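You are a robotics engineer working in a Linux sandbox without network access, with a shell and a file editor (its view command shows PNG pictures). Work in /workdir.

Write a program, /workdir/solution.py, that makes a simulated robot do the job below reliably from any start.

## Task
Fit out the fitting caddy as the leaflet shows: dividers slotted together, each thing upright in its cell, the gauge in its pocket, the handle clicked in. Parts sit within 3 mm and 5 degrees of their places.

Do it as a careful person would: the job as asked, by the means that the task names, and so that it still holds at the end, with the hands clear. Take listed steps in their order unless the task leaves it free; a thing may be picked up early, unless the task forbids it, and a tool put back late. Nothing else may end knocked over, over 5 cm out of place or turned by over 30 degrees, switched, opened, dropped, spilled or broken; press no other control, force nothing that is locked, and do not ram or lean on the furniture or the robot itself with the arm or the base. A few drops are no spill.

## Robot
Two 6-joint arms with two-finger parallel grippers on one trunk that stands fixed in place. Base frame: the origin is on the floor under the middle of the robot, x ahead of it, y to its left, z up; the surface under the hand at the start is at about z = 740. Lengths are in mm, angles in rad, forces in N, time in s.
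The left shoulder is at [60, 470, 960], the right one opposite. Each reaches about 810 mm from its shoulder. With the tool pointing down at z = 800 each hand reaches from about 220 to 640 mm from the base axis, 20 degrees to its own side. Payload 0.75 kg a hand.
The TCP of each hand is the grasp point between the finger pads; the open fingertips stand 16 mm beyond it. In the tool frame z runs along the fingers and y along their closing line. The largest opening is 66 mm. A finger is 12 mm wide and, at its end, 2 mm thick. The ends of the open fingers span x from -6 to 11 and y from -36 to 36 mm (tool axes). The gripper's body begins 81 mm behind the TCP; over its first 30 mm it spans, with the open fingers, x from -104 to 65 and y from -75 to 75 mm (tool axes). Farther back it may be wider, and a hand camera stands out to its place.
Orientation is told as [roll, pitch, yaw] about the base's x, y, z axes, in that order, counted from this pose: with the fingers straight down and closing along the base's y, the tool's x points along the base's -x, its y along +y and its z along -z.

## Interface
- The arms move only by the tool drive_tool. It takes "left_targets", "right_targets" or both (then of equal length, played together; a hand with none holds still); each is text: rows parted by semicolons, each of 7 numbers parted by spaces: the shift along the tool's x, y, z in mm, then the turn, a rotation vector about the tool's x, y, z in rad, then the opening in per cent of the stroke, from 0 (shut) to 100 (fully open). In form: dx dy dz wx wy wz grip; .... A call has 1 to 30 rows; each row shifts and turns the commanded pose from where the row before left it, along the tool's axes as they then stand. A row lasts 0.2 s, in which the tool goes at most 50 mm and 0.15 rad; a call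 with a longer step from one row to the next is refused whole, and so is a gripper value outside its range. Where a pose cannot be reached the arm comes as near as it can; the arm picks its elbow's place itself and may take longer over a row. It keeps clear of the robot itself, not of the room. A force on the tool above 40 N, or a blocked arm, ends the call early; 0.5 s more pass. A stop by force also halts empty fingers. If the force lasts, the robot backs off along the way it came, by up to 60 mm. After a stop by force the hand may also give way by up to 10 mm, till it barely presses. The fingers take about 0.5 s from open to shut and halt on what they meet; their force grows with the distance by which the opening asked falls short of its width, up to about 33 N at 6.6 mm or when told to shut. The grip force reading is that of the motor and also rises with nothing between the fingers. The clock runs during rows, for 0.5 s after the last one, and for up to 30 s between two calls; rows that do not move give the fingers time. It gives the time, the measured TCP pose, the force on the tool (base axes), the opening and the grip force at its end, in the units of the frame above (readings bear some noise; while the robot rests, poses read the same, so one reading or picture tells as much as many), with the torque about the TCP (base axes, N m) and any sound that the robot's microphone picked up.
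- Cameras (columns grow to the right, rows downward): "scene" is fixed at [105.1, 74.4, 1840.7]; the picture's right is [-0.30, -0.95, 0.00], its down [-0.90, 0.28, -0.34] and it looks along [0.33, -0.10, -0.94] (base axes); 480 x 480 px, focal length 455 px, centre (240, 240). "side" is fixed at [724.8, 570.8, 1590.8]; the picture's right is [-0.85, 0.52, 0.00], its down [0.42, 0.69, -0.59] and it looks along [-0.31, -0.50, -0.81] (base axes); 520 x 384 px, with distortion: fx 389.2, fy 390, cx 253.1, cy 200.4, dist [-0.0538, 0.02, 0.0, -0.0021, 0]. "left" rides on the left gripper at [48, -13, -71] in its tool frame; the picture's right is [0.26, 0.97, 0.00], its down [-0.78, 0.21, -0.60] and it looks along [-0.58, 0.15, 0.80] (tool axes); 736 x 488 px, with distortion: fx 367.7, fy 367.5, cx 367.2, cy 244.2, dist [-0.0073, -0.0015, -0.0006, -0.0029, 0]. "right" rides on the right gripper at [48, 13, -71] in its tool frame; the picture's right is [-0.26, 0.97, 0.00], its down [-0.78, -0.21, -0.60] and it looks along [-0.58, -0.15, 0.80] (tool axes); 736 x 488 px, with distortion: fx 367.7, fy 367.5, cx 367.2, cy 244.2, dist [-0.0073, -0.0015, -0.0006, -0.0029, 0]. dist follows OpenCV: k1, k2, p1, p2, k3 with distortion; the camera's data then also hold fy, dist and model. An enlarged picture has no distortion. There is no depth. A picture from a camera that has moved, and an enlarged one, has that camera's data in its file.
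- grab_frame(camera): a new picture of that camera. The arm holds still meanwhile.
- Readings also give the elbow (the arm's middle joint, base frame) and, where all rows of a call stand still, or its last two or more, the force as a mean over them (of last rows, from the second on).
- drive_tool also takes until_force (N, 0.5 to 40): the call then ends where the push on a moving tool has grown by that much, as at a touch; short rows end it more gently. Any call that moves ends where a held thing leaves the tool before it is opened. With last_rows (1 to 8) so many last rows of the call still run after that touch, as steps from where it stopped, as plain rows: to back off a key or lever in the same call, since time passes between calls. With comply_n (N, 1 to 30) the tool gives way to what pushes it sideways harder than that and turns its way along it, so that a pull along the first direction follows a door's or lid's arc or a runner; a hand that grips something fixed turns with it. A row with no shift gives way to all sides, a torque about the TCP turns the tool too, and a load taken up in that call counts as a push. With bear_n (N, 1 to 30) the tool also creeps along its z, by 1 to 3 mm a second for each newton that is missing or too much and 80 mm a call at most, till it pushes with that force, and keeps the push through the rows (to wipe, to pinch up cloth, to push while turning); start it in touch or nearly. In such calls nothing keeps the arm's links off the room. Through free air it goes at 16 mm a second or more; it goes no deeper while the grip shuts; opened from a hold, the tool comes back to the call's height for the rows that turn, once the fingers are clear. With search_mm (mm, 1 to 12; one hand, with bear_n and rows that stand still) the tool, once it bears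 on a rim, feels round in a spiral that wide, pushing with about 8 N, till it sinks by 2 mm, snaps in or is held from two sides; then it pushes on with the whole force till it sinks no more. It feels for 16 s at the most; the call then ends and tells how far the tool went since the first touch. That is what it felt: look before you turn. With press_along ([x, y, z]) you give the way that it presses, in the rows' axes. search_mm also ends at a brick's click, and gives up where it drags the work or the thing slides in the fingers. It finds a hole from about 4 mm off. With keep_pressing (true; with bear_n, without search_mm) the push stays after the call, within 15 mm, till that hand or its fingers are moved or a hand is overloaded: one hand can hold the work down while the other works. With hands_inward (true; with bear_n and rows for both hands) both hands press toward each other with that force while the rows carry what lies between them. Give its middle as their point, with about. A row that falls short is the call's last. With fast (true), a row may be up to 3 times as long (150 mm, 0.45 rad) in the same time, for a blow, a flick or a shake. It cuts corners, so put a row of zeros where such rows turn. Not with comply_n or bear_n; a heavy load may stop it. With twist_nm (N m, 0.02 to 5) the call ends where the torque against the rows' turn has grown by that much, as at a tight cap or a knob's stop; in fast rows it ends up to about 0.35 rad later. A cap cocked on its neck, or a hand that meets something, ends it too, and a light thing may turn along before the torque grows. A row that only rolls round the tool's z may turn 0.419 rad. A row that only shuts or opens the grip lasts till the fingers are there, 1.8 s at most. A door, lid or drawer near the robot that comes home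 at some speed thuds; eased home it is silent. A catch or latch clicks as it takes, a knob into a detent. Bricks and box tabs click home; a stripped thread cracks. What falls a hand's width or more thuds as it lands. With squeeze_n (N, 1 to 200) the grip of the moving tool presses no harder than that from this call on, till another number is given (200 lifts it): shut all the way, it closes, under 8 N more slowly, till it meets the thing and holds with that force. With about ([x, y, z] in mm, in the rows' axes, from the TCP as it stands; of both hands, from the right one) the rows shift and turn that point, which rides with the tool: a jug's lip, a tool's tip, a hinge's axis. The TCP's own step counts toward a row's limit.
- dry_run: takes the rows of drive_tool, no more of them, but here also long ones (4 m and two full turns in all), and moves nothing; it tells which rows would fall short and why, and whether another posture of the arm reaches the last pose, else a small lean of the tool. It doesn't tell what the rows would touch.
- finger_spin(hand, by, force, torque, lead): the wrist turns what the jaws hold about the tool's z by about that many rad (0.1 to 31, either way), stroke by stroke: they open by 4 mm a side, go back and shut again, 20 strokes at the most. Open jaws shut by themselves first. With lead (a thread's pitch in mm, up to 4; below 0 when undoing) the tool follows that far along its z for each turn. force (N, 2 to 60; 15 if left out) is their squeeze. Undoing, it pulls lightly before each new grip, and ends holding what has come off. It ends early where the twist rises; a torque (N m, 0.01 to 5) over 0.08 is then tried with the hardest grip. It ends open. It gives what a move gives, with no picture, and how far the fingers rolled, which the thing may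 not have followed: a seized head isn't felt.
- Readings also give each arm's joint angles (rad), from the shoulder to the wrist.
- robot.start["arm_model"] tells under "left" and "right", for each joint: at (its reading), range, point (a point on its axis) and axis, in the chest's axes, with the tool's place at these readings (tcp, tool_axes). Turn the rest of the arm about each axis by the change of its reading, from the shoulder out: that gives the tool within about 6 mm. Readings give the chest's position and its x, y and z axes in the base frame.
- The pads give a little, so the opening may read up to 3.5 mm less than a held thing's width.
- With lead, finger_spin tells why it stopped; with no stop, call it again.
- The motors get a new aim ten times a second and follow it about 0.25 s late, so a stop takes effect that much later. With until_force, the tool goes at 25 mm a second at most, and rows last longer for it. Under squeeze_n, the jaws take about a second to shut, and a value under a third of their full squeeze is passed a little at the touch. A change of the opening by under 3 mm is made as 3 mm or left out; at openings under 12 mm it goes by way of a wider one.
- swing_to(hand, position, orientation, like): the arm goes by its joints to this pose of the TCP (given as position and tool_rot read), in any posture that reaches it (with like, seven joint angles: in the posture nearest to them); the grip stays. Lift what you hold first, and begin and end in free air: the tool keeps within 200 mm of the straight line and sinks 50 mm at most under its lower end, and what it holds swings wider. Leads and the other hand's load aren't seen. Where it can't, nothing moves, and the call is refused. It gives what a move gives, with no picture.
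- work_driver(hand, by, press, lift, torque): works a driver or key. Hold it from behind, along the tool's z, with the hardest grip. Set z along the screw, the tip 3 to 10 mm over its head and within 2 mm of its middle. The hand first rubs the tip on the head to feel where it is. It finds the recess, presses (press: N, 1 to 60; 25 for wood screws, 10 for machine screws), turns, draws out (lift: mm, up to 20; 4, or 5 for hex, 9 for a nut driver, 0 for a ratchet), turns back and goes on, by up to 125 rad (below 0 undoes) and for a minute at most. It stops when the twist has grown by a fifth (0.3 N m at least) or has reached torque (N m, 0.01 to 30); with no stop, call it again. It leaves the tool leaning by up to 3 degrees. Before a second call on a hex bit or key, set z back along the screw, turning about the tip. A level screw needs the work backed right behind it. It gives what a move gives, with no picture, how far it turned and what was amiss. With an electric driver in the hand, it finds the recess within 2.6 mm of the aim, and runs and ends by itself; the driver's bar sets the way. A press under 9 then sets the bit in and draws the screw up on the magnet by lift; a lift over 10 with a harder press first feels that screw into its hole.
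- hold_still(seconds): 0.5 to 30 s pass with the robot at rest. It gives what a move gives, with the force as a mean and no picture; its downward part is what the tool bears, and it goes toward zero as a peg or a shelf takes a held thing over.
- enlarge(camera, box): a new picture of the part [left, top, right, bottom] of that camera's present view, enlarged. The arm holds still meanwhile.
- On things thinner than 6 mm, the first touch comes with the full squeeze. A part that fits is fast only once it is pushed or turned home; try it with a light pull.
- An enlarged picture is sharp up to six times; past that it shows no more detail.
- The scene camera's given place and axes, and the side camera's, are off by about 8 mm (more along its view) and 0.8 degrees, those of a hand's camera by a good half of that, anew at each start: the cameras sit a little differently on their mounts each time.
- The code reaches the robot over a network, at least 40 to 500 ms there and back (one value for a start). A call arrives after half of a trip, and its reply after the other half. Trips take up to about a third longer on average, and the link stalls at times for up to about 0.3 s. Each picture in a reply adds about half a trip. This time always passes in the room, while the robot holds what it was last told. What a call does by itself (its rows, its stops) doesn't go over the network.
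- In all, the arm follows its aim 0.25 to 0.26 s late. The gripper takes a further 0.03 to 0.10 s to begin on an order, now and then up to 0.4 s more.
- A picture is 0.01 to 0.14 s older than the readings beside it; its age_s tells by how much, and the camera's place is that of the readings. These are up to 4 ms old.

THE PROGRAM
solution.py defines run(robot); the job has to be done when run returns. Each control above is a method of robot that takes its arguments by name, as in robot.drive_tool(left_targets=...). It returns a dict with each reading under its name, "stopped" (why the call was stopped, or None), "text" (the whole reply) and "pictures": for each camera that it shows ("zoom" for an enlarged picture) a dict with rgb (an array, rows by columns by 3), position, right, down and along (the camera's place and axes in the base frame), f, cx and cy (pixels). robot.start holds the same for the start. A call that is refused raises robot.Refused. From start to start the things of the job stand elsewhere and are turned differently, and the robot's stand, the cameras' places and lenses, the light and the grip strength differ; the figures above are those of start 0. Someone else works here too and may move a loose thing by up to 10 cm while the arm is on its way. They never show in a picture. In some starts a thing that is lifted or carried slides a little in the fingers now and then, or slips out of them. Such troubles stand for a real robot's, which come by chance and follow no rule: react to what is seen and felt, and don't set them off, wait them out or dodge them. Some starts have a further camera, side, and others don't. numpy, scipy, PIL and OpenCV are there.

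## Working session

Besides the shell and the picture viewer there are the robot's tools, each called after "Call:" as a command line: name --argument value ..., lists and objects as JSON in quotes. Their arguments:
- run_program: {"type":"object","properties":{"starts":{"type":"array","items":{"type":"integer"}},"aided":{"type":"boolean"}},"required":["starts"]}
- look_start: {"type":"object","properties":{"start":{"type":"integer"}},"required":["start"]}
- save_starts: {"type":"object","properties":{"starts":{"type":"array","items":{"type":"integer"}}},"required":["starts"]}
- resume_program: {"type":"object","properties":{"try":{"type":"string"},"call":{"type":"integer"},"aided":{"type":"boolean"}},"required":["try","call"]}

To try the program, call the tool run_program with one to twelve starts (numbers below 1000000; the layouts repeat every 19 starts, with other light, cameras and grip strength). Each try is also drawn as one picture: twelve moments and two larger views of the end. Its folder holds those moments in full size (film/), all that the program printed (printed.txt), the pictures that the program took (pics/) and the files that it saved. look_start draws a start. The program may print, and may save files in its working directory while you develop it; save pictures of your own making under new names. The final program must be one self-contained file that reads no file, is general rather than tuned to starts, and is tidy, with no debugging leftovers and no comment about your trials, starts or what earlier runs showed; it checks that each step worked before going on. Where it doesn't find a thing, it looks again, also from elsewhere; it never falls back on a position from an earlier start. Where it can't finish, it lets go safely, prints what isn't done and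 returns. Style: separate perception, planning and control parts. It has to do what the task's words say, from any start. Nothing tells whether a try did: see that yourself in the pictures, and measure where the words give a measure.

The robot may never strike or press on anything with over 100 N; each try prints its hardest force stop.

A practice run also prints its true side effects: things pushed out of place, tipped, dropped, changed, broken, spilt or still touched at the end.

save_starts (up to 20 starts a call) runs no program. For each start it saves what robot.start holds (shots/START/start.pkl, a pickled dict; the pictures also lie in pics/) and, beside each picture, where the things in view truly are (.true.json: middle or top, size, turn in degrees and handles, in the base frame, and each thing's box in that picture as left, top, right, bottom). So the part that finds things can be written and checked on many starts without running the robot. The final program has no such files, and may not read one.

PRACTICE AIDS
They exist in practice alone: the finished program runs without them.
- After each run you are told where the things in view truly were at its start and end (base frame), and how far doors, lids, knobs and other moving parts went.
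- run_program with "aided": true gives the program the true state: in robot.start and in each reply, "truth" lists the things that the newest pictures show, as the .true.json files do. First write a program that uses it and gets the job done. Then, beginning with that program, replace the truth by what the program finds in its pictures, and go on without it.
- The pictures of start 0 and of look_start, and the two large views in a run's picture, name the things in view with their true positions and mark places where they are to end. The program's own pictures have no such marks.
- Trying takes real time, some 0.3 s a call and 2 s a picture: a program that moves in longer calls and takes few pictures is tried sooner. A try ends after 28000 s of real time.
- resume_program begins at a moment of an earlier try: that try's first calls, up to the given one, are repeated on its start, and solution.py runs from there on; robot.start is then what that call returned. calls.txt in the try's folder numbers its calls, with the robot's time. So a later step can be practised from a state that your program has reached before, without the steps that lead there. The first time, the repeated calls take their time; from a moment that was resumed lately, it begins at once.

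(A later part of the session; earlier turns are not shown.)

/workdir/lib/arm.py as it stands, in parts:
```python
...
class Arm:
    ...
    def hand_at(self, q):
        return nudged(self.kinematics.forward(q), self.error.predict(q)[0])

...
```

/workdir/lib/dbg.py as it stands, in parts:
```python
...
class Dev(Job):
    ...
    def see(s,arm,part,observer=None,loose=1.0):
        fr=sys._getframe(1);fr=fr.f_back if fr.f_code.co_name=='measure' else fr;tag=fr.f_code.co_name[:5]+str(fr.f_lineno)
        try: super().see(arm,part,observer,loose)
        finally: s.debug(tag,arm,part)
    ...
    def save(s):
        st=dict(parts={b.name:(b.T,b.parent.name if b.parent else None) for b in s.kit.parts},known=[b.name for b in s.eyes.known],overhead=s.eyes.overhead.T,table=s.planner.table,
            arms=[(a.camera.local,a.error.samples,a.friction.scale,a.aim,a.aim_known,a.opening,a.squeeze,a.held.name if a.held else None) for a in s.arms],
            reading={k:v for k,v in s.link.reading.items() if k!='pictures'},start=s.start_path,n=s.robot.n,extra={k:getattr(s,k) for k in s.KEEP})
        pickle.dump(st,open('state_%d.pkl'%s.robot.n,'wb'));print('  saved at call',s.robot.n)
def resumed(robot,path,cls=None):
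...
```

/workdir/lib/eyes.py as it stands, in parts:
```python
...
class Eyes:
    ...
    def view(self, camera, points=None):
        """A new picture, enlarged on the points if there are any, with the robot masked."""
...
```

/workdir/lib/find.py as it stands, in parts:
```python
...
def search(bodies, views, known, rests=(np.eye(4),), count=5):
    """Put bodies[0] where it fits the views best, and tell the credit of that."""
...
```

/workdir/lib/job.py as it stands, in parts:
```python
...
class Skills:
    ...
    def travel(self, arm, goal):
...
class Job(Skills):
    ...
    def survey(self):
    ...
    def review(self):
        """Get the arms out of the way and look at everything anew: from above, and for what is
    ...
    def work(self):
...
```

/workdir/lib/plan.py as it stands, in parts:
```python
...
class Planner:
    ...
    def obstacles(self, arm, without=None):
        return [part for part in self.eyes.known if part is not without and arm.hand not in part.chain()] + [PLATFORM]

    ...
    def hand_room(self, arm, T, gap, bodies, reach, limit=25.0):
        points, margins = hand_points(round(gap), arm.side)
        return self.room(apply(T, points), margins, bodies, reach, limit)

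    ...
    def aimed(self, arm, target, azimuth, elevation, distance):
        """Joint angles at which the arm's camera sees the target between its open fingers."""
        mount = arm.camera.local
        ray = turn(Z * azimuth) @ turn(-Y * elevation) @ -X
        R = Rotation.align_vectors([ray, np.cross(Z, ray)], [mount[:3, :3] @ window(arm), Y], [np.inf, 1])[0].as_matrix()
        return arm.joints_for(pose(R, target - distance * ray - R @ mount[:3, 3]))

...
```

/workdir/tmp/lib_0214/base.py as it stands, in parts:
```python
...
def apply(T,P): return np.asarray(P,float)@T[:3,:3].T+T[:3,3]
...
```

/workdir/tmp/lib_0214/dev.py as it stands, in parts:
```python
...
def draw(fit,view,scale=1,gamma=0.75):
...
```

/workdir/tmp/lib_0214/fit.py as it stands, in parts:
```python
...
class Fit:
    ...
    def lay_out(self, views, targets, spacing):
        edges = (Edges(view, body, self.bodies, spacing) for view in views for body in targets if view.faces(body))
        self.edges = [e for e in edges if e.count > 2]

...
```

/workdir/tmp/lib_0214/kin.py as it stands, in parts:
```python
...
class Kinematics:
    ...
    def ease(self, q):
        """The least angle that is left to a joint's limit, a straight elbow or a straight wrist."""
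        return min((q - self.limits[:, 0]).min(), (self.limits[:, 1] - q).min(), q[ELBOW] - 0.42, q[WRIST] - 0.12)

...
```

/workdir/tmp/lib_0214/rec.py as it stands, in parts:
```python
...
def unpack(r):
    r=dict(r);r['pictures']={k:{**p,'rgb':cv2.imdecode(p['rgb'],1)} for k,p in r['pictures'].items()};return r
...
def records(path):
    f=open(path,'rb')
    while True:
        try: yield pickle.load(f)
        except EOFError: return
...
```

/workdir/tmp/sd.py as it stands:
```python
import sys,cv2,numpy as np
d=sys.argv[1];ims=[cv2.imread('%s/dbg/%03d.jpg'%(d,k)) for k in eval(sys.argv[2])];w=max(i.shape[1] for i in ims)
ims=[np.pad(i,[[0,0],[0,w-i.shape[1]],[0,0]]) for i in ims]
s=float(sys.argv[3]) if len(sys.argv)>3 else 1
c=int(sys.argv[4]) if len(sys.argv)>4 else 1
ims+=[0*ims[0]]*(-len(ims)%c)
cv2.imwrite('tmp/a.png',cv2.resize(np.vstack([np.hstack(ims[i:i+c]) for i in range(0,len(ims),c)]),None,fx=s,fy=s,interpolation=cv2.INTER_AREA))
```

```bash
cd /workdir
cat > solution.py <<'E'
import sys;sys.path.insert(0,'/workdir/lib')
from dbg import *
def run(robot):
    J=resumed(robot,'021_start0/state_368.pkl')
    try: J.work()
    except Exception: traceback.print_exc(file=sys.stdout)
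    print('\n'*1200)
E
sed -n 366,370p runs/021_start0/calls.txt
```

```text
366 680.4 s drive_tool
367 680.5 s grab_frame
368 680.7 s enlarge
369 684.9 s drive_tool
370 687.6 s drive_tool
```

Call:
resume_program --try "021_start0" --call 368

```text
start 0: the program ran to its end; ended at 3313 s after 919 calls; force stops 0; side effects: caddy gauge on the floor; caddy needles on the floor; picture: runs/022_start0/film.png
truly, at the start (base frame, mm): fitting caddy middle [378.0, -10.0, 758.0], turned -90.0 degrees; long divider middle [398.0, 337.0, 760.0], turned -93.0 degrees; long divider middle [523.0, 330.0, 760.0], turned -93.0 degrees; short divider middle [356.0, 340.0, 760.0], turned -93.0 degrees; short divider middle [440.0, 335.0, 760.0], turned -93.0 degrees; short divider middle [482.0, 332.0, 760.0], turned -93.0 degrees; hem gauge middle [314.0, 342.0, 762.0], turned -93.0 degrees; thread reel middle [357.0, -408.0, 767.0], turned -155.0 degrees; thread reel middle [566.0, -157.0, 767.0], turned -180.0 degrees; thread reel middle [590.0, -393.0, 767.0], turned -130.0 degrees; thread reel middle [293.0, -206.0, 767.0], turned -24.0 degrees; thread reel middle [597.0, -239.0, 767.0], turned -169.0 degrees; thread reel middle [587.0, -326.0, 767.0], turned -128.0 degrees; needle case middle [431.0, -409.0, 768.0], turned -86.0 degrees; button pot middle [450.0, -325.0, 764.0], turned -141.0 degrees; pincushion middle [344.0, -333.0, 765.0], turned 90.0 degrees
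truly, at the end (base frame, mm): fitting caddy middle [378.0, -9.0, 758.0], turned -90.0 degrees; long divider middle [358.0, -9.0, 760.0], turned -90.0 degrees; long divider middle [410.0, -9.0, 760.0], turned -90.0 degrees; short divider middle [383.0, 43.0, 760.0], turned 0.0 degrees; short divider middle [383.0, -9.0, 760.0], turned 0.0 degrees; short divider middle [384.0, -61.0, 760.0], turned 0.0 degrees; hem gauge middle [44.0, 607.0, 1.0], turned 13.0 degrees; thread reel middle [435.0, 68.0, 773.0], turned 160.0 degrees; thread reel middle [435.0, 17.0, 773.0], turned -165.0 degrees; thread reel middle [436.0, -36.0, 773.0], turned -85.0 degrees; thread reel middle [437.0, -87.0, 773.0], turned -24.0 degrees; thread reel middle [384.0, 68.0, 773.0], turned -139.0 degrees; thread reel middle [383.0, 16.0, 773.0], turned -99.0 degrees; needle case middle [320.0, -819.0, 17.0], turned -57.0 degrees; button pot middle [385.0, -87.0, 770.0], turned -111.0 degrees; pincushion middle [332.0, 68.0, 771.0], turned 91.0 degrees
 289, in fit_part
    self.recover(part)
    ~~~~~~~~~~~~^^^^^^
  File "/workdir/lib/job.py", line 271, in recover
    self.review()
    ~~~~~~~~~~~^^
  File "/workdir/lib/dbg.py", line 36, in review
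    old={b:b.T for b in s.eyes.known};print('REVIEW c%d'%s.robot.n);super().review()
                                                                    ~~~~~~~~~~~~~~^^
  File "/workdir/lib/job.py", line 225, in review
    self.travel(arm, view)
    ~~~~~~~~~~~^^^^^^^^^^^
  File "/workdir/lib/job.py", line 44, in travel
    arm.run(legs)
    ~~~~~~~^^^^^^
  File "/workdir/lib/arm.py", line 145, in run
    self.follow(leg[1:])
    ~~~~~~~~~~~^^^^^^^^^
  File "/workdir/lib/arm.py", line 137, in follow
    self.drive(commands)
    ~~~~~~~~~~^^^^^^^^^^
  File "/workdir/lib/arm.py", line 121, in drive
    self.arrive(chunk[-1], self.link.move('drive_tool', **{f'{self.name}_targets': text},
    ~~~~~~~~~~~^^^^^^^^^^^^^^^^^^^^^^^^^^^^^^^^^^^^^^^^^^^^^^^^^^^^^^^^^^^^^^^^^^^^^^^^^^
                                          squeeze_n=self.squeeze, **options))
                                          ^^^^^^^^^^^^^^^^^^^^^^^^^^^^^^^^^^^
  File "/workdir/lib/arm.py", line 102, in arrive
    raise Trouble(f'the {self.held.name} has left the fingers')
arm.Trouble: the gauge has left the fingers
```

```bash
cd /workdir; grep -v '^$' runs/022_start0/printed.txt | cut -c1-170 | grep -v '^       ' | awk '!/^  #/ || /set_d10[0-9]|set_d11[0-9]/' | head -120
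```

```text
red reel right direct cost 1.0 lean 21 x 0 cpu 1 t 680
Trying again: the red reel is not where it should be.
REVIEW c373
   found red reel [ 525. -172.  740.] tilt 0 moved 100
red reel right direct cost 1.0 lean 21 x 0 cpu 12 t 700
  saved at call 414
purple reel right direct cost 0.4 lean 12 x 0 cpu 17 t 760
  saved at call 456
needle case right direct cost 0.2 lean 0 x 0 cpu 23 t 832
Trying again: the needle case is not where it should be.
REVIEW c483
Trying again: the needle case is not where it should be.
REVIEW c507
Trying again: the needle case is not where it should be.
REVIEW c532
Trying again: the needle case is not where it should be.
REVIEW c556
   STOP 569 stopped in row 11 (right hand): the held thing left the tool; the commanded pose is now the measured one
Trying again: the right arm was stopped: stopped in row 11 (right hand): the held thing left the tool; the commanded pose is now the measured one.
REVIEW c570
   missing needle case
   found pin pot [ 417. -533.  740.] tilt 0 moved 22
Trying again: the needle case was not found.
REVIEW c607
   missing needle case
  saved at call 642
button pot right direct cost 0.6 lean 0 x 0 cpu 258 t 1357
  saved at call 671
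pincushion right direct cost 1.8 lean 12 x 0 cpu 263 t 1400
  saved at call 736
yellow pot right direct cost 1.1 lean 0 x 0 cpu 274 t 1525
  saved at call 766
chalk box right direct cost 0.7 lean 0 x 0 cpu 280 t 1574
   STOP 780 stopped in row 6 (right hand): the held thing left the tool; the commanded pose is now the measured one
Trying again: the right arm was stopped: stopped in row 6 (right hand): the held thing left the tool; the commanded pose is now the measured one.
REVIEW c781
   missing needle case
   found chalk box [ 514. -242.  740.] tilt 0 moved ?
chalk box right direct cost 0.7 lean 0 x 0 cpu 402 t 1787
  saved at call 855
pin pot right direct cost 1.0 lean 0 x 0 cpu 409 t 1857
  saved at call 890
INSPECT #65 c897  caddy 0.50
   long divider 1   0.42  115 [ 0.   0.5  0.1 -0.3 -0.1 -0.1] 
   long divider 2   0.46   80 [-0.6 -0.   0.7 -0.6 -0.  -0. ] 
   short divider 1  0.39   80 [ 0.1  0.   0.4 -0.4  0.  -0.1] 
   short divider 2  0.45   66 [ 0.2 -0.1  0.3 -0.5 -0.1 -0.3] 
   short divider 3  0.40   79 [-0.4  0.2  0.1 -0.4 -0.1  0.1] 
   black reel       0.56  157 [ 0.5 -0.5  0.   0.   0.  -0. ] 
   blue reel        0.50  154 [ 0.3 -0.6  0.   0.   0.   0. ] 
   grey reel        0.39  152 [ 0.1 -1.   0.   0.   0.  -0. ] 
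   white reel       0.45  145 [ 0.3 -1.2  0.   0.   0.   0. ] 
   red reel         0.54  177 [ 0.6 -0.6  0.   0.   0.   0. ] 
   purple reel      0.47  176 [-0.8 -0.3  0.   0.   0.  -0. ] 
   button pot       0.32   80 [ 0.4 -0.2  0.   0.   0.  -0. ] 
   pincushion       0.47  119 [ 0.4 -0.1  0.   0.   0.  -0. ] 
   yellow pot       0.34   78 [-0.1 -0.4  0.   0.   0.  -0. ] 
   chalk box        0.41   50 [-0.4 -1.   0.   0.   0.  -0.5] 
   pin pot          0.31  114 [-0.4 -0.4  0.   0.   0.   0. ] 
Trying again: the needle case was not found.
REVIEW c897
   missing needle case
Trying again: the needle case was not found.
REVIEW c934
   missing needle case
Trying again: the needle case was not found.
REVIEW c969
   missing needle case
Trying again: the needle case was not found.
REVIEW c1004
   missing needle case
Trying again: the needle case was not found.
REVIEW c1039
   missing needle case
Trying again: the needle case was not found.
REVIEW c1074
   missing needle case
  saved at call 1109
gauge left direct cost 2.5 lean 0 x 0 cpu 1081 t 2935
Trying again: the gauge is not where it should be.
REVIEW c1274
Traceback (most recent call last):
  File "/workdir/lib/job.py", line 286, in fit_part
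    self.move_part(part)
    ~~~~~~~~~~~~~~^^^^^^
  File "/workdir/lib/job.py", line 252, in move_part
    self.place(way.arm, part, place)
    ~~~~~~~~~~^^^^^^^^^^^^^^^^^^^^^^
  File "/workdir/lib/job.py", line 258, in place
    self.slot_in(arm, part, place)
    ~~~~~~~~~~~~^^^^^^^^^^^^^^^^^^
  File "/workdir/lib/job.py", line 183, in slot_in
    ends = measure()
  File "/workdir/lib/job.py", line 162, in measure
    self.see(arm, part, observer, loose)
    ~~~~~~~~^^^^^^^^^^^^^^^^^^^^^^^^^^^^
  File "/workdir/lib/dbg.py", line 25, in see
    try: super().see(arm,part,observer,loose)
  File "/workdir/lib/job.py", line 52, in see
    raise Trouble(f'the {part.name} is not where it should be')
arm.Trouble: the gauge is not where it should be
During handling of the above exception, another exception occurred:
Traceback (most recent call last):
  File "solution.py", line 5, in run
    try: J.work()
  File "/workdir/lib/job.py", line 315, in work
    self.fit_part(part)
    ~~~~~~~~~~~~~^^^^^^
  File "/workdir/lib/dbg.py", line 45, in fit_part
    n=s.robot.n;super().fit_part(part)
  File "/workdir/lib/job.py", line 289, in fit_part
    self.recover(part)
    ~~~~~~~~~~~~^^^^^^
  File "/workdir/lib/job.py", line 271, in recover
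    self.review()
    ~~~~~~~~~~~^^
  File "/workdir/lib/dbg.py", line 36, in review
    old={b:b.T for b in s.eyes.known};print('REVIEW c%d'%s.robot.n);super().review()
  File "/workdir/lib/job.py", line 225, in review
    self.travel(arm, view)
```

View /workdir/runs/022_start0/film.png

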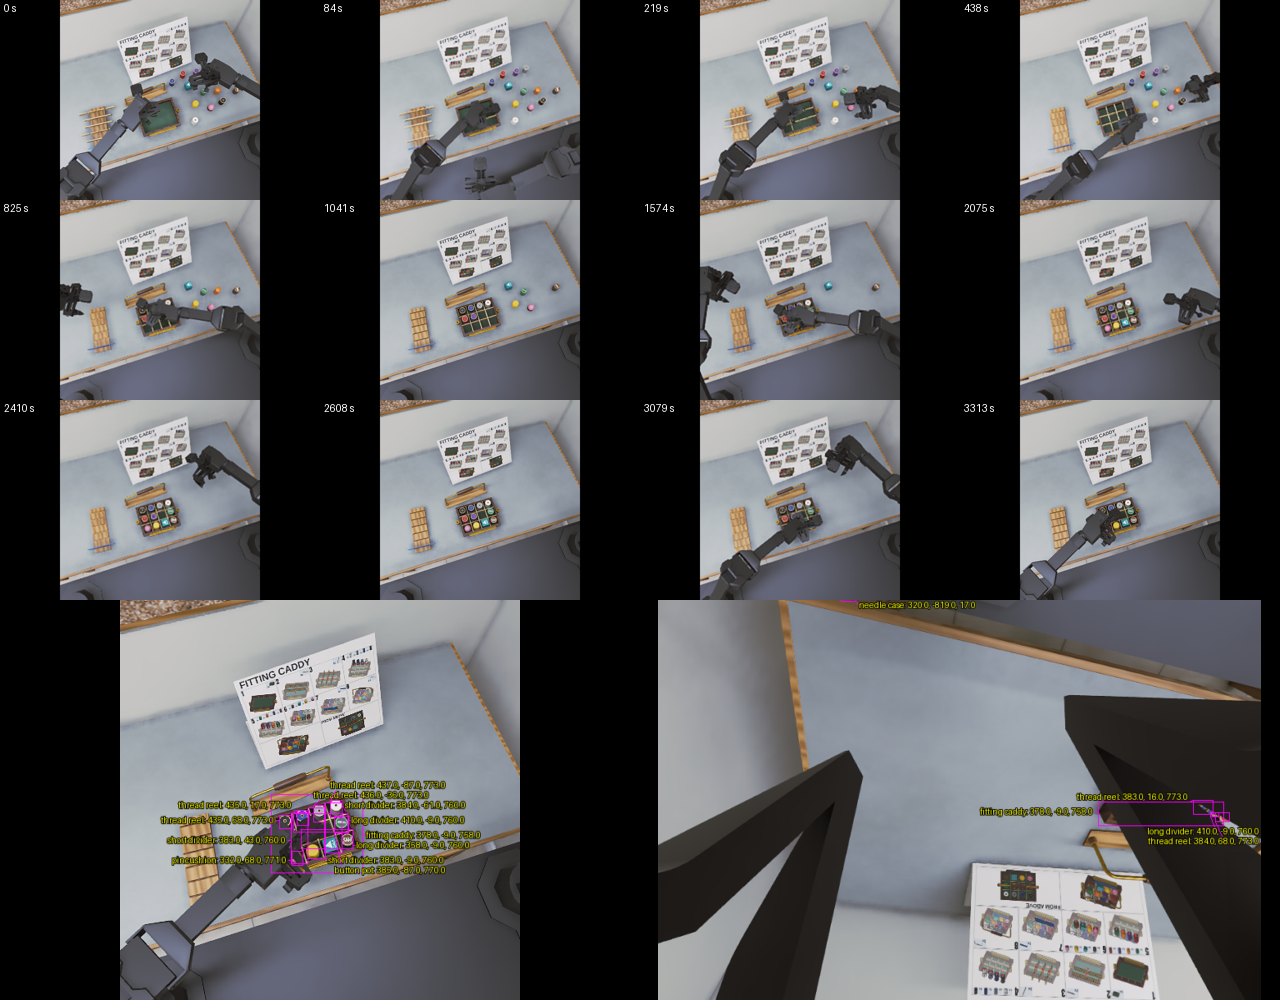

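```bash
cd /workdir; grep -v '^$' runs/022_start0/printed.txt | cut -c1-170 | grep '^  #\|direct' | sed -n '1,90p'
```

```text
red reel right direct cost 1.0 lean 21 x 0 cpu 1 t 680
  #1 c373 grasp58 sup 0.01 all 0.22 [-17.8   0.6 -43.7  -0.   -0.1  -0.2]
red reel right direct cost 1.0 lean 21 x 0 cpu 12 t 700
  #2 c388 grasp58 sup 0.81 all 0.82 [-16.9  -0.3 -43.8   0.    0.1   0.2]
  #3 c392 grasp65 sup 0.76 all 0.77 [-1.2 -0.6 -0.8  0.2  0.1  0.3]
  #4 c400 set_d126 sup 0.72/0.58 all 0.67/0.53 gap 32.8 sl [-0.5 -0.1 -0.8  0.   0.  -0. ] [ 0.3  0.2 63.4  0.1  0.1 -0. ]
  #5 c406 set_d131 sup 0.69/0.61 all 0.62/0.53 gap 32.8 sl [-0.5 -0.1 -1.   0.  -0.  -0. ] [ 1.1 -1.2  7.2 -0.2 -0.1 -0. ]
  #6 c410 set_d136 sup 0.68/0.61 all 0.62/0.53 gap 32.8 sl [-0.5 -0.1 -1.   0.1 -0.1 -0. ] [ 0.3 -0.9 -0.1 -0.2 -0.1 -0. ]
  #7 c414 set_d144 sup 0.71/0.60 all 0.64/0.52 [ 0.2 -0.8  0.   0.   0.  -0. ]
purple reel right direct cost 0.4 lean 12 x 0 cpu 17 t 760
  #8 c419 grasp58 sup 0.81 all 0.81 [ -8.5  -0.2 -46.3   0.4   0.1   0.1]
  #9 c424 grasp65 sup 0.77 all 0.77 [-0.3 -0.4 -2.5  0.2 -0.1  0.3]
  #10 c425 grasp65 sup 0.77 all 0.77 [-0.3 -0.4 -2.6  0.2 -0.1  0.3]
  #11 c426 grasp65 sup 0.77 all 0.77 [-0.3 -0.3 -2.6  0.2 -0.1  0.3]
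  #12 c433 set_d126 sup 0.68/0.53 all 0.61/0.55 gap 32.5 sl [ 0.6 -0.1  4.  -0.1  0.1  0. ] [-0.5  0.6 64.1  0.1 -0.   0. ]
  #13 c439 set_d131 sup 0.68/0.62 all 0.57/0.53 gap 32.5 sl [ 0.6 -0.1  4.  -0.1  0.1  0. ] [-0.4 -0.5  7.2 -0.1  0.2  0. ]
  #14 c444 set_d136 sup 0.68/0.65 all 0.57/0.53 gap 32.5 sl [ 0.6 -0.1  3.9 -0.1 -0.   0. ] [-1.2 -1.3  0.1 -0.4  0.1  0. ]
  #15 c452 set_d136 sup 0.68/0.65 all 0.56/0.53 gap 32.5 sl [ 0.6 -0.1  3.9 -0.1 -0.   0. ] [-0.9 -0.4  0.1 -0.4  0.2  0. ]
  #16 c456 set_d144 sup 0.67/0.61 all 0.59/0.53 [-0.9 -0.2  0.   0.   0.  -0. ]
needle case right direct cost 0.2 lean 0 x 0 cpu 23 t 832
  #17 c459 grasp58 sup 0.55 all 0.64 [  2.6  -0.4 -49.    0.    0.   -0. ]
  #18 c464 grasp65 sup 0.45 all 0.49 [ 1.5 -0.  -3.6  0.5 -0.2  0.5]
  #19 c467 grasp65 sup 0.49 all 0.52 [-0.3  0.6 -2.1  0.1 -0.3  1.9]
  #20 c468 grasp65 sup 0.49 all 0.52 [-0.2  0.6 -2.2  0.1 -0.4  1.9]
  #21 c475 set_d126 sup 0.31/0.47 all 0.53/0.55 gap 32.5 sl [ 0.5 -0.2  1.3 -0.3  0.6 -0. ] [-1.4  0.3 67.6  0.2  0.3 -0. ]
  #22 c482 set_d131 sup 0.26/0.33 all 0.45/0.53 gap 32.5 sl [ 0.5 -0.2  1.3 -0.3  0.6 -0. ] [-0.6 -2.1  7.3 -0.5  0.2  0. ]
  #23 c500 set_d126 sup 0.31/0.44 all 0.52/0.53 gap 32.5 sl [0.2 0.1 1.6 0.3 1.  0. ] [-1.5 -0.7 64.9 -0.7  0.6  0. ]
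  #24 c506 set_d131 sup 0.24/0.14 all 0.24/0.31 gap 32.5 sl [0.2 0.1 1.6 0.3 1.  0. ] [-0.7 -0.4  7.8 -0.3  0.2  0. ]
  #25 c524 set_d126 sup 0.34/0.48 all 0.52/0.54 gap 32.5 sl [0.6 0.1 1.1 0.1 0.6 0. ] [-1.8  0.6 67.9  0.  -0.3  0. ]
  #26 c531 set_d131 sup 0.24/0.09 all 0.30/0.30 gap 32.5 sl [0.6 0.1 1.1 0.1 0.6 0. ] [-1.9 -0.2  7.2 -0.3  0.1  0. ]
  #27 c549 set_d126 sup 0.32/0.41 all 0.52/0.53 gap 32.2 sl [ 0.7  0.1  4.7  0.  -1.   0. ] [ 0.6  0.3 63.8 -0.  -1.6 -0. ]
  #28 c555 set_d131 sup 0.24/0.19 all 0.34/0.32 gap 32.2 sl [ 0.7  0.1  4.7  0.  -1.   0. ] [-1.  -0.9  7.6 -0.4 -0.  -0. ]
button pot right direct cost 0.6 lean 0 x 0 cpu 258 t 1357
  #29 c646 grasp58 sup 0.70 all 0.71 [ -0.5  -0.3 -44.9  -0.   -0.1  -0.1]
  #30 c650 grasp65 sup 0.55 all 0.57 [-0.3  0.7 -1.3  0.1  0.2 -0.2]
  #31 c658 set_d126 sup 0.53/0.60 all 0.52/0.57 gap 37.1 sl [-0.1 -0.1 -1.4 -0.1  0.1 -0. ] [-1.7 -0.5 63.4  0.   0.6 -0. ]
  #32 c664 set_d131 sup 0.55/0.37 all 0.51/0.58 gap 37.1 sl [-0.1 -0.  -1.4 -0.4  0.  -0. ] [ 0.5 -0.4  4.2  0.3  0.  -0. ]
  #33 c667 set_d136 sup 0.56/0.39 all 0.51/0.58 gap 37.1 sl [-0.1 -0.  -1.5 -0.4  0.3 -0. ] [ 0.3 -1.   0.2  0.2  0.2 -0. ]
  #34 c671 set_d144 sup 0.64/0.44 all 0.53/0.57 [ 0.6 -1.1  0.   0.   0.  -0. ]
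pincushion right direct cost 1.8 lean 12 x 0 cpu 263 t 1400
  #35 c676 grasp58 sup 0.62 all 0.67 [ -9.9   0.1 -44.5  -0.2   0.3  -0. ]
  #36 c681 grasp65 sup 0.59 all 0.64 [ 0.3 -0.6  1.   0.  -0.   0.9]
  #37 c689 set_d126 sup 0.59/0.69 all 0.62/0.54 gap 34.8 sl [ 1.6  0.  -0.8 -0.   0.3  0. ] [ 2.1 -0.4 61.9 -0.1  0.1  0. ]
  #38 c695 set_d131 sup 0.47/0.50 all 0.56/0.53 gap 34.8 sl [ 1.7  0.2 -0.7 -0.   0.2  0. ] [ 0.8 -0.2  4.4  0.  -0.2  0. ]
  #39 c702 set_d136 sup 0.46/0.41 all 0.55/0.53 gap 34.8 sl [ 1.8  0.3 -0.9 -0.  -0.1  0.1] [ 0.2 -1.7 -0.4 -0.2 -0.  -0. ]
  #40 c710 set_d136 sup 0.50/0.33 all 0.56/0.53 gap 34.8 sl [ 1.9  0.2 -1.   0.1 -0.5  0. ] [ 1.8 -0.3 -0.3 -0.1 -0.4 -0. ]
  #41 c718 set_d136 sup 0.45/0.43 all 0.54/0.54 gap 34.8 sl [ 2.   0.3 -1.1  0.2 -0.6  0.1] [ 2.4 -1.6 -0.2 -0.1 -0.3 -0. ]
  #42 c726 set_d136 sup 0.46/0.36 all 0.56/0.53 gap 34.8 sl [ 2.1  0.2 -0.8  0.2 -1.2  0.1] [ 3.4  1.1 -0.   0.2 -1.1  0. ]
  #43 c732 set_d136 sup 0.46/0.40 all 0.55/0.53 gap 34.5 sl [ 2.   0.2 -1.1  0.1 -1.3  0.1] [ 0.4 -0.7 -0.1  0.  -0.1  0. ]
  #44 c736 set_d144 sup 0.39/0.35 all 0.59/0.53 [ 0.2 -0.6  0.   0.   0.  -0. ]
yellow pot right direct cost 1.1 lean 0 x 0 cpu 274 t 1525
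  #45 c741 grasp58 sup 0.63 all 0.79 [  0.   -2.  -44.1  -0.2   0.3  -0.1]
  #46 c745 grasp65 sup 0.53 all 0.67 [-0.2  0.5 -0.2 -0.2  0.5  0.2]
  #47 c752 set_d126 sup 0.39/0.52 all 0.54/0.53 gap 37.1 sl [-0.1 -0.3 -0.6 -0.1  0.7 -0.1] [ 1.3 -0.6 64.8  0.1  1.2 -0. ]
  #48 c759 set_d131 sup 0.39/0.43 all 0.49/0.53 gap 37.1 sl [-0.2 -0.3 -0.7 -0.1  0.8 -0.1] [ 0.7 -0.2  4.4  0.1 -0.1  0. ]
  #49 c762 set_d136 sup 0.37/0.52 all 0.48/0.53 gap 37.1 sl [-0.2 -0.2 -0.8 -0.   1.  -0.1] [-0.7 -0.6 -0.2  0.   0.5 -0. ]
  #50 c766 set_d144 sup 0.34/0.58 all 0.53/0.53 [ 0. -0.  0.  0.  0.  0.]
chalk box right direct cost 0.7 lean 0 x 0 cpu 280 t 1574
  #51 c771 grasp58 sup 0.83 all 0.82 [  0.1  -2.7 -42.9   0.    0.2  -0.2]
  #52 c777 grasp65 sup 0.73 all 0.73 [-0.7 -0.8  1.4  0.1 -0.1  0.1]
chalk box right direct cost 0.7 lean 0 x 0 cpu 402 t 1787
  #53 c823 grasp58 sup 0.83 all 0.81 [  0.8  -0.5 -46.6   0.1   0.1  -0.4]
  #54 c830 grasp65 sup 0.74 all 0.74 [-0.1 -0.7  0.2  0.  -0.1  0.1]
  #55 c838 set_d126 sup 0.49/0.48 all 0.49/0.53 gap 37.4 sl [ 0.8 -0.2  0.6 -0.5  0.3 -0.2] [-0.8  0.3 64.1  0.2  0.5  0. ]
  #56 c844 set_d131 sup 0.46/0.46 all 0.48/0.54 gap 37.4 sl [ 0.7 -0.3  0.7 -0.   0.1 -0.5] [ 0.7 -0.6  6.  -0.4  0.   0.1]
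  #57 c851 set_d136 sup 0.46/0.46 all 0.44/0.54 gap 37.4 sl [ 0.6 -0.3  0.2  0.   0.4 -0.7] [-0.9 -0.4  0.8 -0.1  0.3 -0.1]
  #58 c855 set_d144 sup 0.37/0.40 all 0.50/0.53 [-0.3 -0.4  0.   0.   0.   0.1]
pin pot right direct cost 1.0 lean 0 x 0 cpu 409 t 1857
  #59 c860 grasp58 sup 0.78 all 0.78 [  1.   -1.  -44.3   0.2  -0.3   0.1]
  #60 c864 grasp65 sup 0.66 all 0.66 [ 0.  -0.  -1.   0.1 -0.1 -0. ]
  #61 c873 set_d126 sup 0.57/0.60 all 0.50/0.52 gap 36.5 sl [-1.1 -0.1 -0.1  0.4  0.  -0. ] [-1.8  0.3 65.3 -0.3  0.1  0. ]
  #62 c879 set_d131 sup 0.55/0.50 all 0.49/0.52 gap 36.5 sl [-1.5 -0.   0.4 -0.1 -1.2 -0. ] [ 2.1  0.2  7.2  0.4 -1.6  0. ]
  #63 c886 set_d136 sup 0.54/0.52 all 0.47/0.52 gap 36.5 sl [-1.6 -0.   0.5 -0.2 -1.6 -0. ] [ 0.  -0.2  0.2  0.2 -0.5  0. ]
  #64 c890 set_d144 sup 0.58/0.52 all 0.51/0.52 [-0.7 -0.1  0.   0.   0.   0. ]
gauge left direct cost 2.5 lean 0 x 0 cpu 1081 t 2935
  #66 c1112 grasp58 sup 0.44 all 0.61 [ -0.7   4.8 -47.3   0.4   0.2   0.5]
  #67 c1119 grasp65 sup 0.58 all 0.67 [ 0.6  0.2 -0.9 -0.1  0.2 -1.1]
  #68 c1127 slot_166 sup 0.42/0.43 all 0.45/0.41 gap 1.7 sl [-0.9  0.1  0.7  0.3 -0.3 -0.3] [ 1.1 -0.1 60.5 -0.1 -3.5  0.3]
  #69 c1132 slot_180 sup 0.58/0.47 all 0.44/0.42 gap 1.7 sl [-1.   0.  -0.   0.4 -0.3 -0.3] [ 2.   1.  26.7  0.4 -3.6  0. ]
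  #70 c1135 slot_183 sup 0.60/0.26 all 0.42/0.41 gap 1.7 sl [-0.8  0.  -0.2  0.3  1.1 -0.3] [ 2.5  2.3 18.6  0.7 -2.9 -0. ]
  #71 c1143 slot_180 sup 0.54/0.42 all 0.43/0.41 gap 1.7 sl [-0.9 -0.1 -0.2  0.5  2.2 -0.3] [ 3.5  0.6 25.1  0.2 -2.6  0.1]
  #72 c1150 slot_180 sup 0.51/0.30 all 0.42/0.41 gap 1.7 sl [-0.8 -0.3  0.2  0.3  2.4 -0.1] [ 2.2 -0.1 25.4  0.2 -3.1 -0.3]
  #73 c1153 slot_183 sup 0.43/0.22 all 0.40/0.40 gap 2.0 sl [-0.4 -0.3  0.1  0.2  3.6  0.2] [ 3.   3.8 18.3  0.7 -3.1 -0.4]
  #74 c1161 slot_180 sup 0.55/0.26 all 0.42/0.42 gap 1.7 sl [-0.4 -0.4 -0.1  0.2  4.6  0.1] [ 0.6  0.9 24.3  0.  -2.4  0.4]
  #75 c1167 slot_180 sup 0.51/0.46 all 0.40/0.41 gap 1.7 sl [-0.4 -0.2  1.3  0.3  5.7 -0. ] [ 1.4  0.4 21.5  0.  -2.3 -0. ]
  #76 c1170 slot_183 sup 0.42/0.21 all 0.44/0.41 gap 1.7 sl [-0.2 -0.1  1.4  0.4  6.7  0.2] [ 3.1  4.4 17.3  0.6 -3.2 -0.5]
  #77 c1178 slot_180 sup 0.65/0.22 all 0.43/0.41 gap 1.7 sl [-0.2 -0.1  1.6  0.4  7.6  0.1] [ 0.6  1.5 24.   0.3 -2.3 -0. ]
  #78 c1185 slot_180 sup 0.53/0.45 all 0.42/0.42 gap 1.7 sl [-0.3 -0.1  1.6  0.4  8.6 -0.1] [-0.3  0.6 22.1 -0.  -2.1  0.3]
  #79 c1192 slot_180 sup 0.53/0.43 all 0.42/0.41 gap 1.7 sl [-0.6 -0.1  1.8  0.4  9.2 -0.1] [ 1.7  0.2 22.4  0.1 -3.   0.3]
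  #80 c1195 slot_183 sup 0.57/0.20 all 0.44/0.40 gap 2.0 sl [-0.5 -0.1  1.6  0.2 10.4 -0.2] [ 2.2  3.1 18.6  0.7 -2.9  0. ]
```

```bash
cd /workdir; python tmp/sd.py runs/022_start0 "[21,24,69,70]" 0.9 1
```

```text
(no output)
```

View /workdir/tmp/a.png

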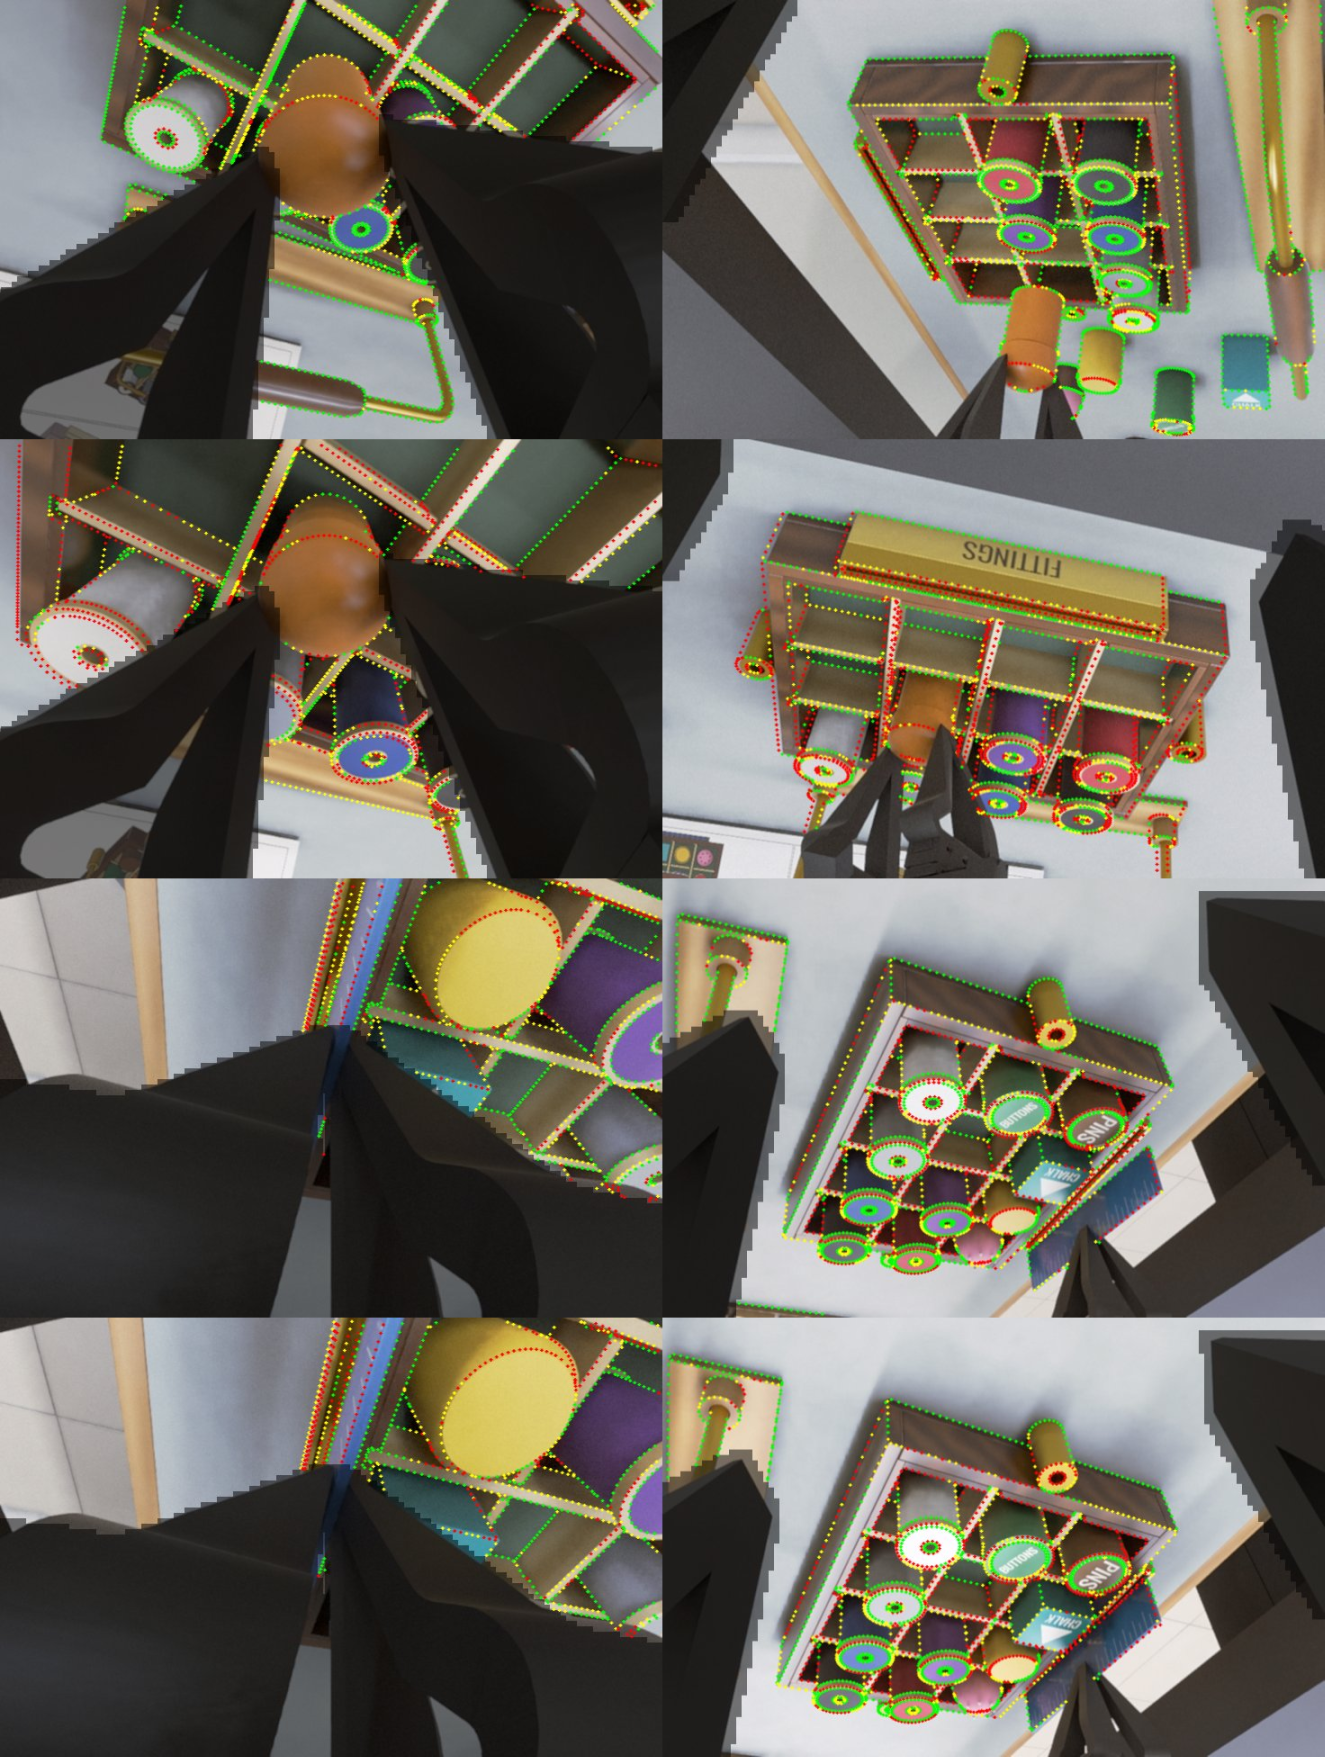

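```bash
cd /workdir; ls runs/022_start0/pics | wc -l; cat > tmp/raw.py <<'E'
import sys;sys.path.insert(0,'/workdir/lib')
import rec,cv2,numpy as np
def raws(d,calls,off=0):
    out={}
    for i,(n,k,r) in enumerate(rec.records(f'/workdir/runs/{d}/rec.pkl')):
        if i+off in calls and not isinstance(r,str) and r['pictures']:
            out[i+off]=list(rec.unpack(r)['pictures'].values())[0]
    return out
if __name__=='__main__':
    c=eval(sys.argv[2]);o=raws(sys.argv[1],c,int(sys.argv[3]));cols=int(sys.argv[4]);g=float(sys.argv[5]) if len(sys.argv)>5 else .7
    ims=[cv2.resize((255*(o[k]['rgb'][...,::-1]/255.)**g).astype(np.uint8),(736,488)) for k in c if k in o];ims+=[0*ims[0]]*(-len(ims)%cols)
    cv2.imwrite('/workdir/tmp/a.png',np.vstack([np.hstack(ims[i:i+cols]) for i in range(0,len(ims),cols)]));print([(k,o[k]['rgb'].shape) for k in o])
E
python tmp/raw.py 022_start0 "[506,896,897,1126,1131,1134]" 368 2
```

```text
838
[(506, (486, 736, 3)), (896, (486, 736, 3)), (897, (486, 736, 3)), (1126, (488, 736, 3)), (1131, (488, 736, 3)), (1134, (488, 736, 3))]
```

View /workdir/tmp/a.png

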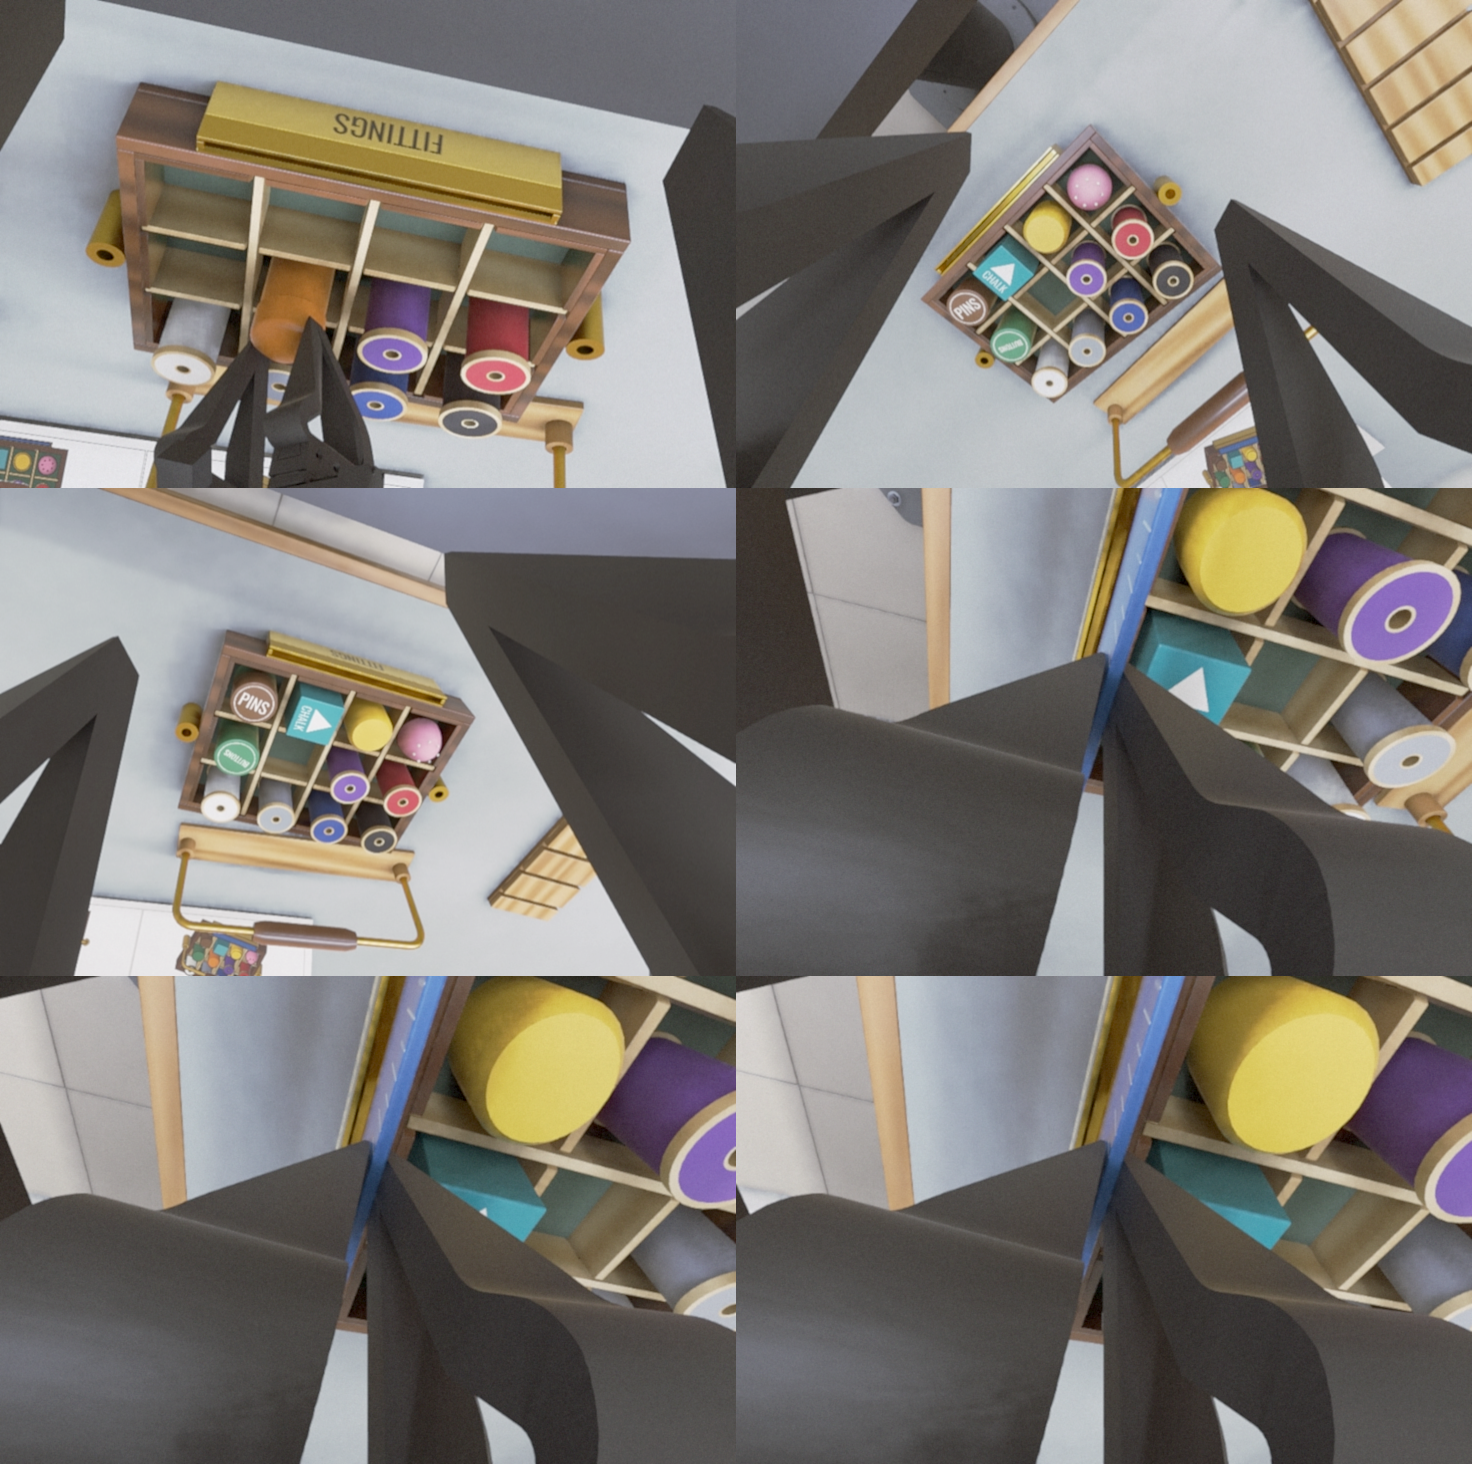

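```bash
cd /workdir; cat > solution.py <<'E'
import sys;sys.path.insert(0,'/workdir/lib')
from dbg import *
def run(robot):
    J=Dev(robot);J.survey();K=J.kit;a=J.arms[0];out=[]
    for tgt,az,el,d in (((-70,-93,33),75,50,190),((-70,-93,33),100,25,230),((-70,-93,33),130,75,190),((-124,0,35),110,55,190)):
        p=apply(K.caddy.T,tgt);q=J.planner.aimed(a,p,az*DEG,el*DEG,d)
        if a.kinematics.ease(q)<0.05 or J.planner.hand_room(a,a.hand_at(q),66,J.planner.obstacles(a),0)<15: print('skip',tgt,az);continue
        J.travel(a,q);J.see(a,K.caddy)
        v=J.eyes.view('left',p+np.array([[22,22,10],[-22,-22,-10],[22,-22,0],[-22,22,0]]))
        f=Fit([v],[K.caddy],[K.caddy],{});f.lay_out([v],[K.caddy],14)
        for e in f.edges: e.search(5)
        out.append(np.hstack([cv2.resize(i,(736,488)) for i in ((255*(v.rgb[...,::-1]/255.)**.6).astype(np.uint8),draw(f,v))]))
    cv2.imwrite('close.png',np.vstack(out));J.save()
    print('\n'*1200)
E
```

```text
(no output)
```

Call:
run_program --starts '[0]'

```text
start 0: the program ran to its end; ended at 41 s after 31 calls; force stops 0; side effects: none; picture: runs/023_start0/film.png
truly, at the start (base frame, mm): fitting caddy middle [378.0, -10.0, 758.0], turned -90.0 degrees; long divider middle [398.0, 337.0, 760.0], turned -93.0 degrees; long divider middle [523.0, 330.0, 760.0], turned -93.0 degrees; short divider middle [356.0, 340.0, 760.0], turned -93.0 degrees; short divider middle [440.0, 335.0, 760.0], turned -93.0 degrees; short divider middle [482.0, 332.0, 760.0], turned -93.0 degrees; hem gauge middle [314.0, 342.0, 762.0], turned -93.0 degrees; thread reel middle [357.0, -408.0, 767.0], turned -155.0 degrees; thread reel middle [566.0, -157.0, 767.0], turned -180.0 degrees; thread reel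 middle [590.0, -393.0, 767.0], turned -130.0 degrees; thread reel middle [293.0, -206.0, 767.0], turned -24.0 degrees; thread reel middle [597.0, -239.0, 767.0], turned -169.0 degrees; thread reel middle [587.0, -326.0, 767.0], turned -128.0 degrees; needle case middle [431.0, -409.0, 768.0], turned -86.0 degrees; button pot middle [450.0, -325.0, 764.0], turned -141.0 degrees; pincushion middle [344.0, -333.0, 765.0], turned 90.0 degrees
truly, at the end (base frame, mm): fitting caddy middle [378.0, -10.0, 758.0], turned -90.0 degrees; long divider middle [398.0, 337.0, 760.0], turned -93.0 degrees; long divider middle [523.0, 330.0, 760.0], turned -93.0 degrees; short divider middle [356.0, 340.0, 760.0], turned -93.0 degrees; short divider middle [440.0, 335.0, 760.0], turned -93.0 degrees; short divider middle [482.0, 332.0, 760.0], turned -93.0 degrees; hem gauge middle [314.0, 342.0, 762.0], turned -93.0 degrees; thread reel middle [357.0, -408.0, 767.0], turned -155.0 degrees; thread reel middle [566.0, -157.0, 767.0], turned -180.0 degrees; thread reel middle [590.0, -393.0, 767.0], turned -130.0 degrees; thread reel middle [293.0, -206.0, 767.0], turned -24.0 degrees; thread reel middle [597.0, -239.0, 767.0], turned -169.0 degrees; thread reel middle [587.0, -326.0, 767.0], turned -128.0 degrees; needle case middle [431.0, -409.0, 768.0], turned -86.0 degrees; button pot middle [450.0, -325.0, 764.0], turned -141.0 degrees; pincushion middle [344.0, -333.0, 765.0], turned 90.0 degrees
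  #1 c17 run8 sup 0.52 all 0.53
  #2 c22 run8 sup 0.46 all 0.53
  #3 c27 run8 sup 0.58 all 0.59
  #4 c30 run8 sup 0.59 all 0.63
  saved at call 31
```

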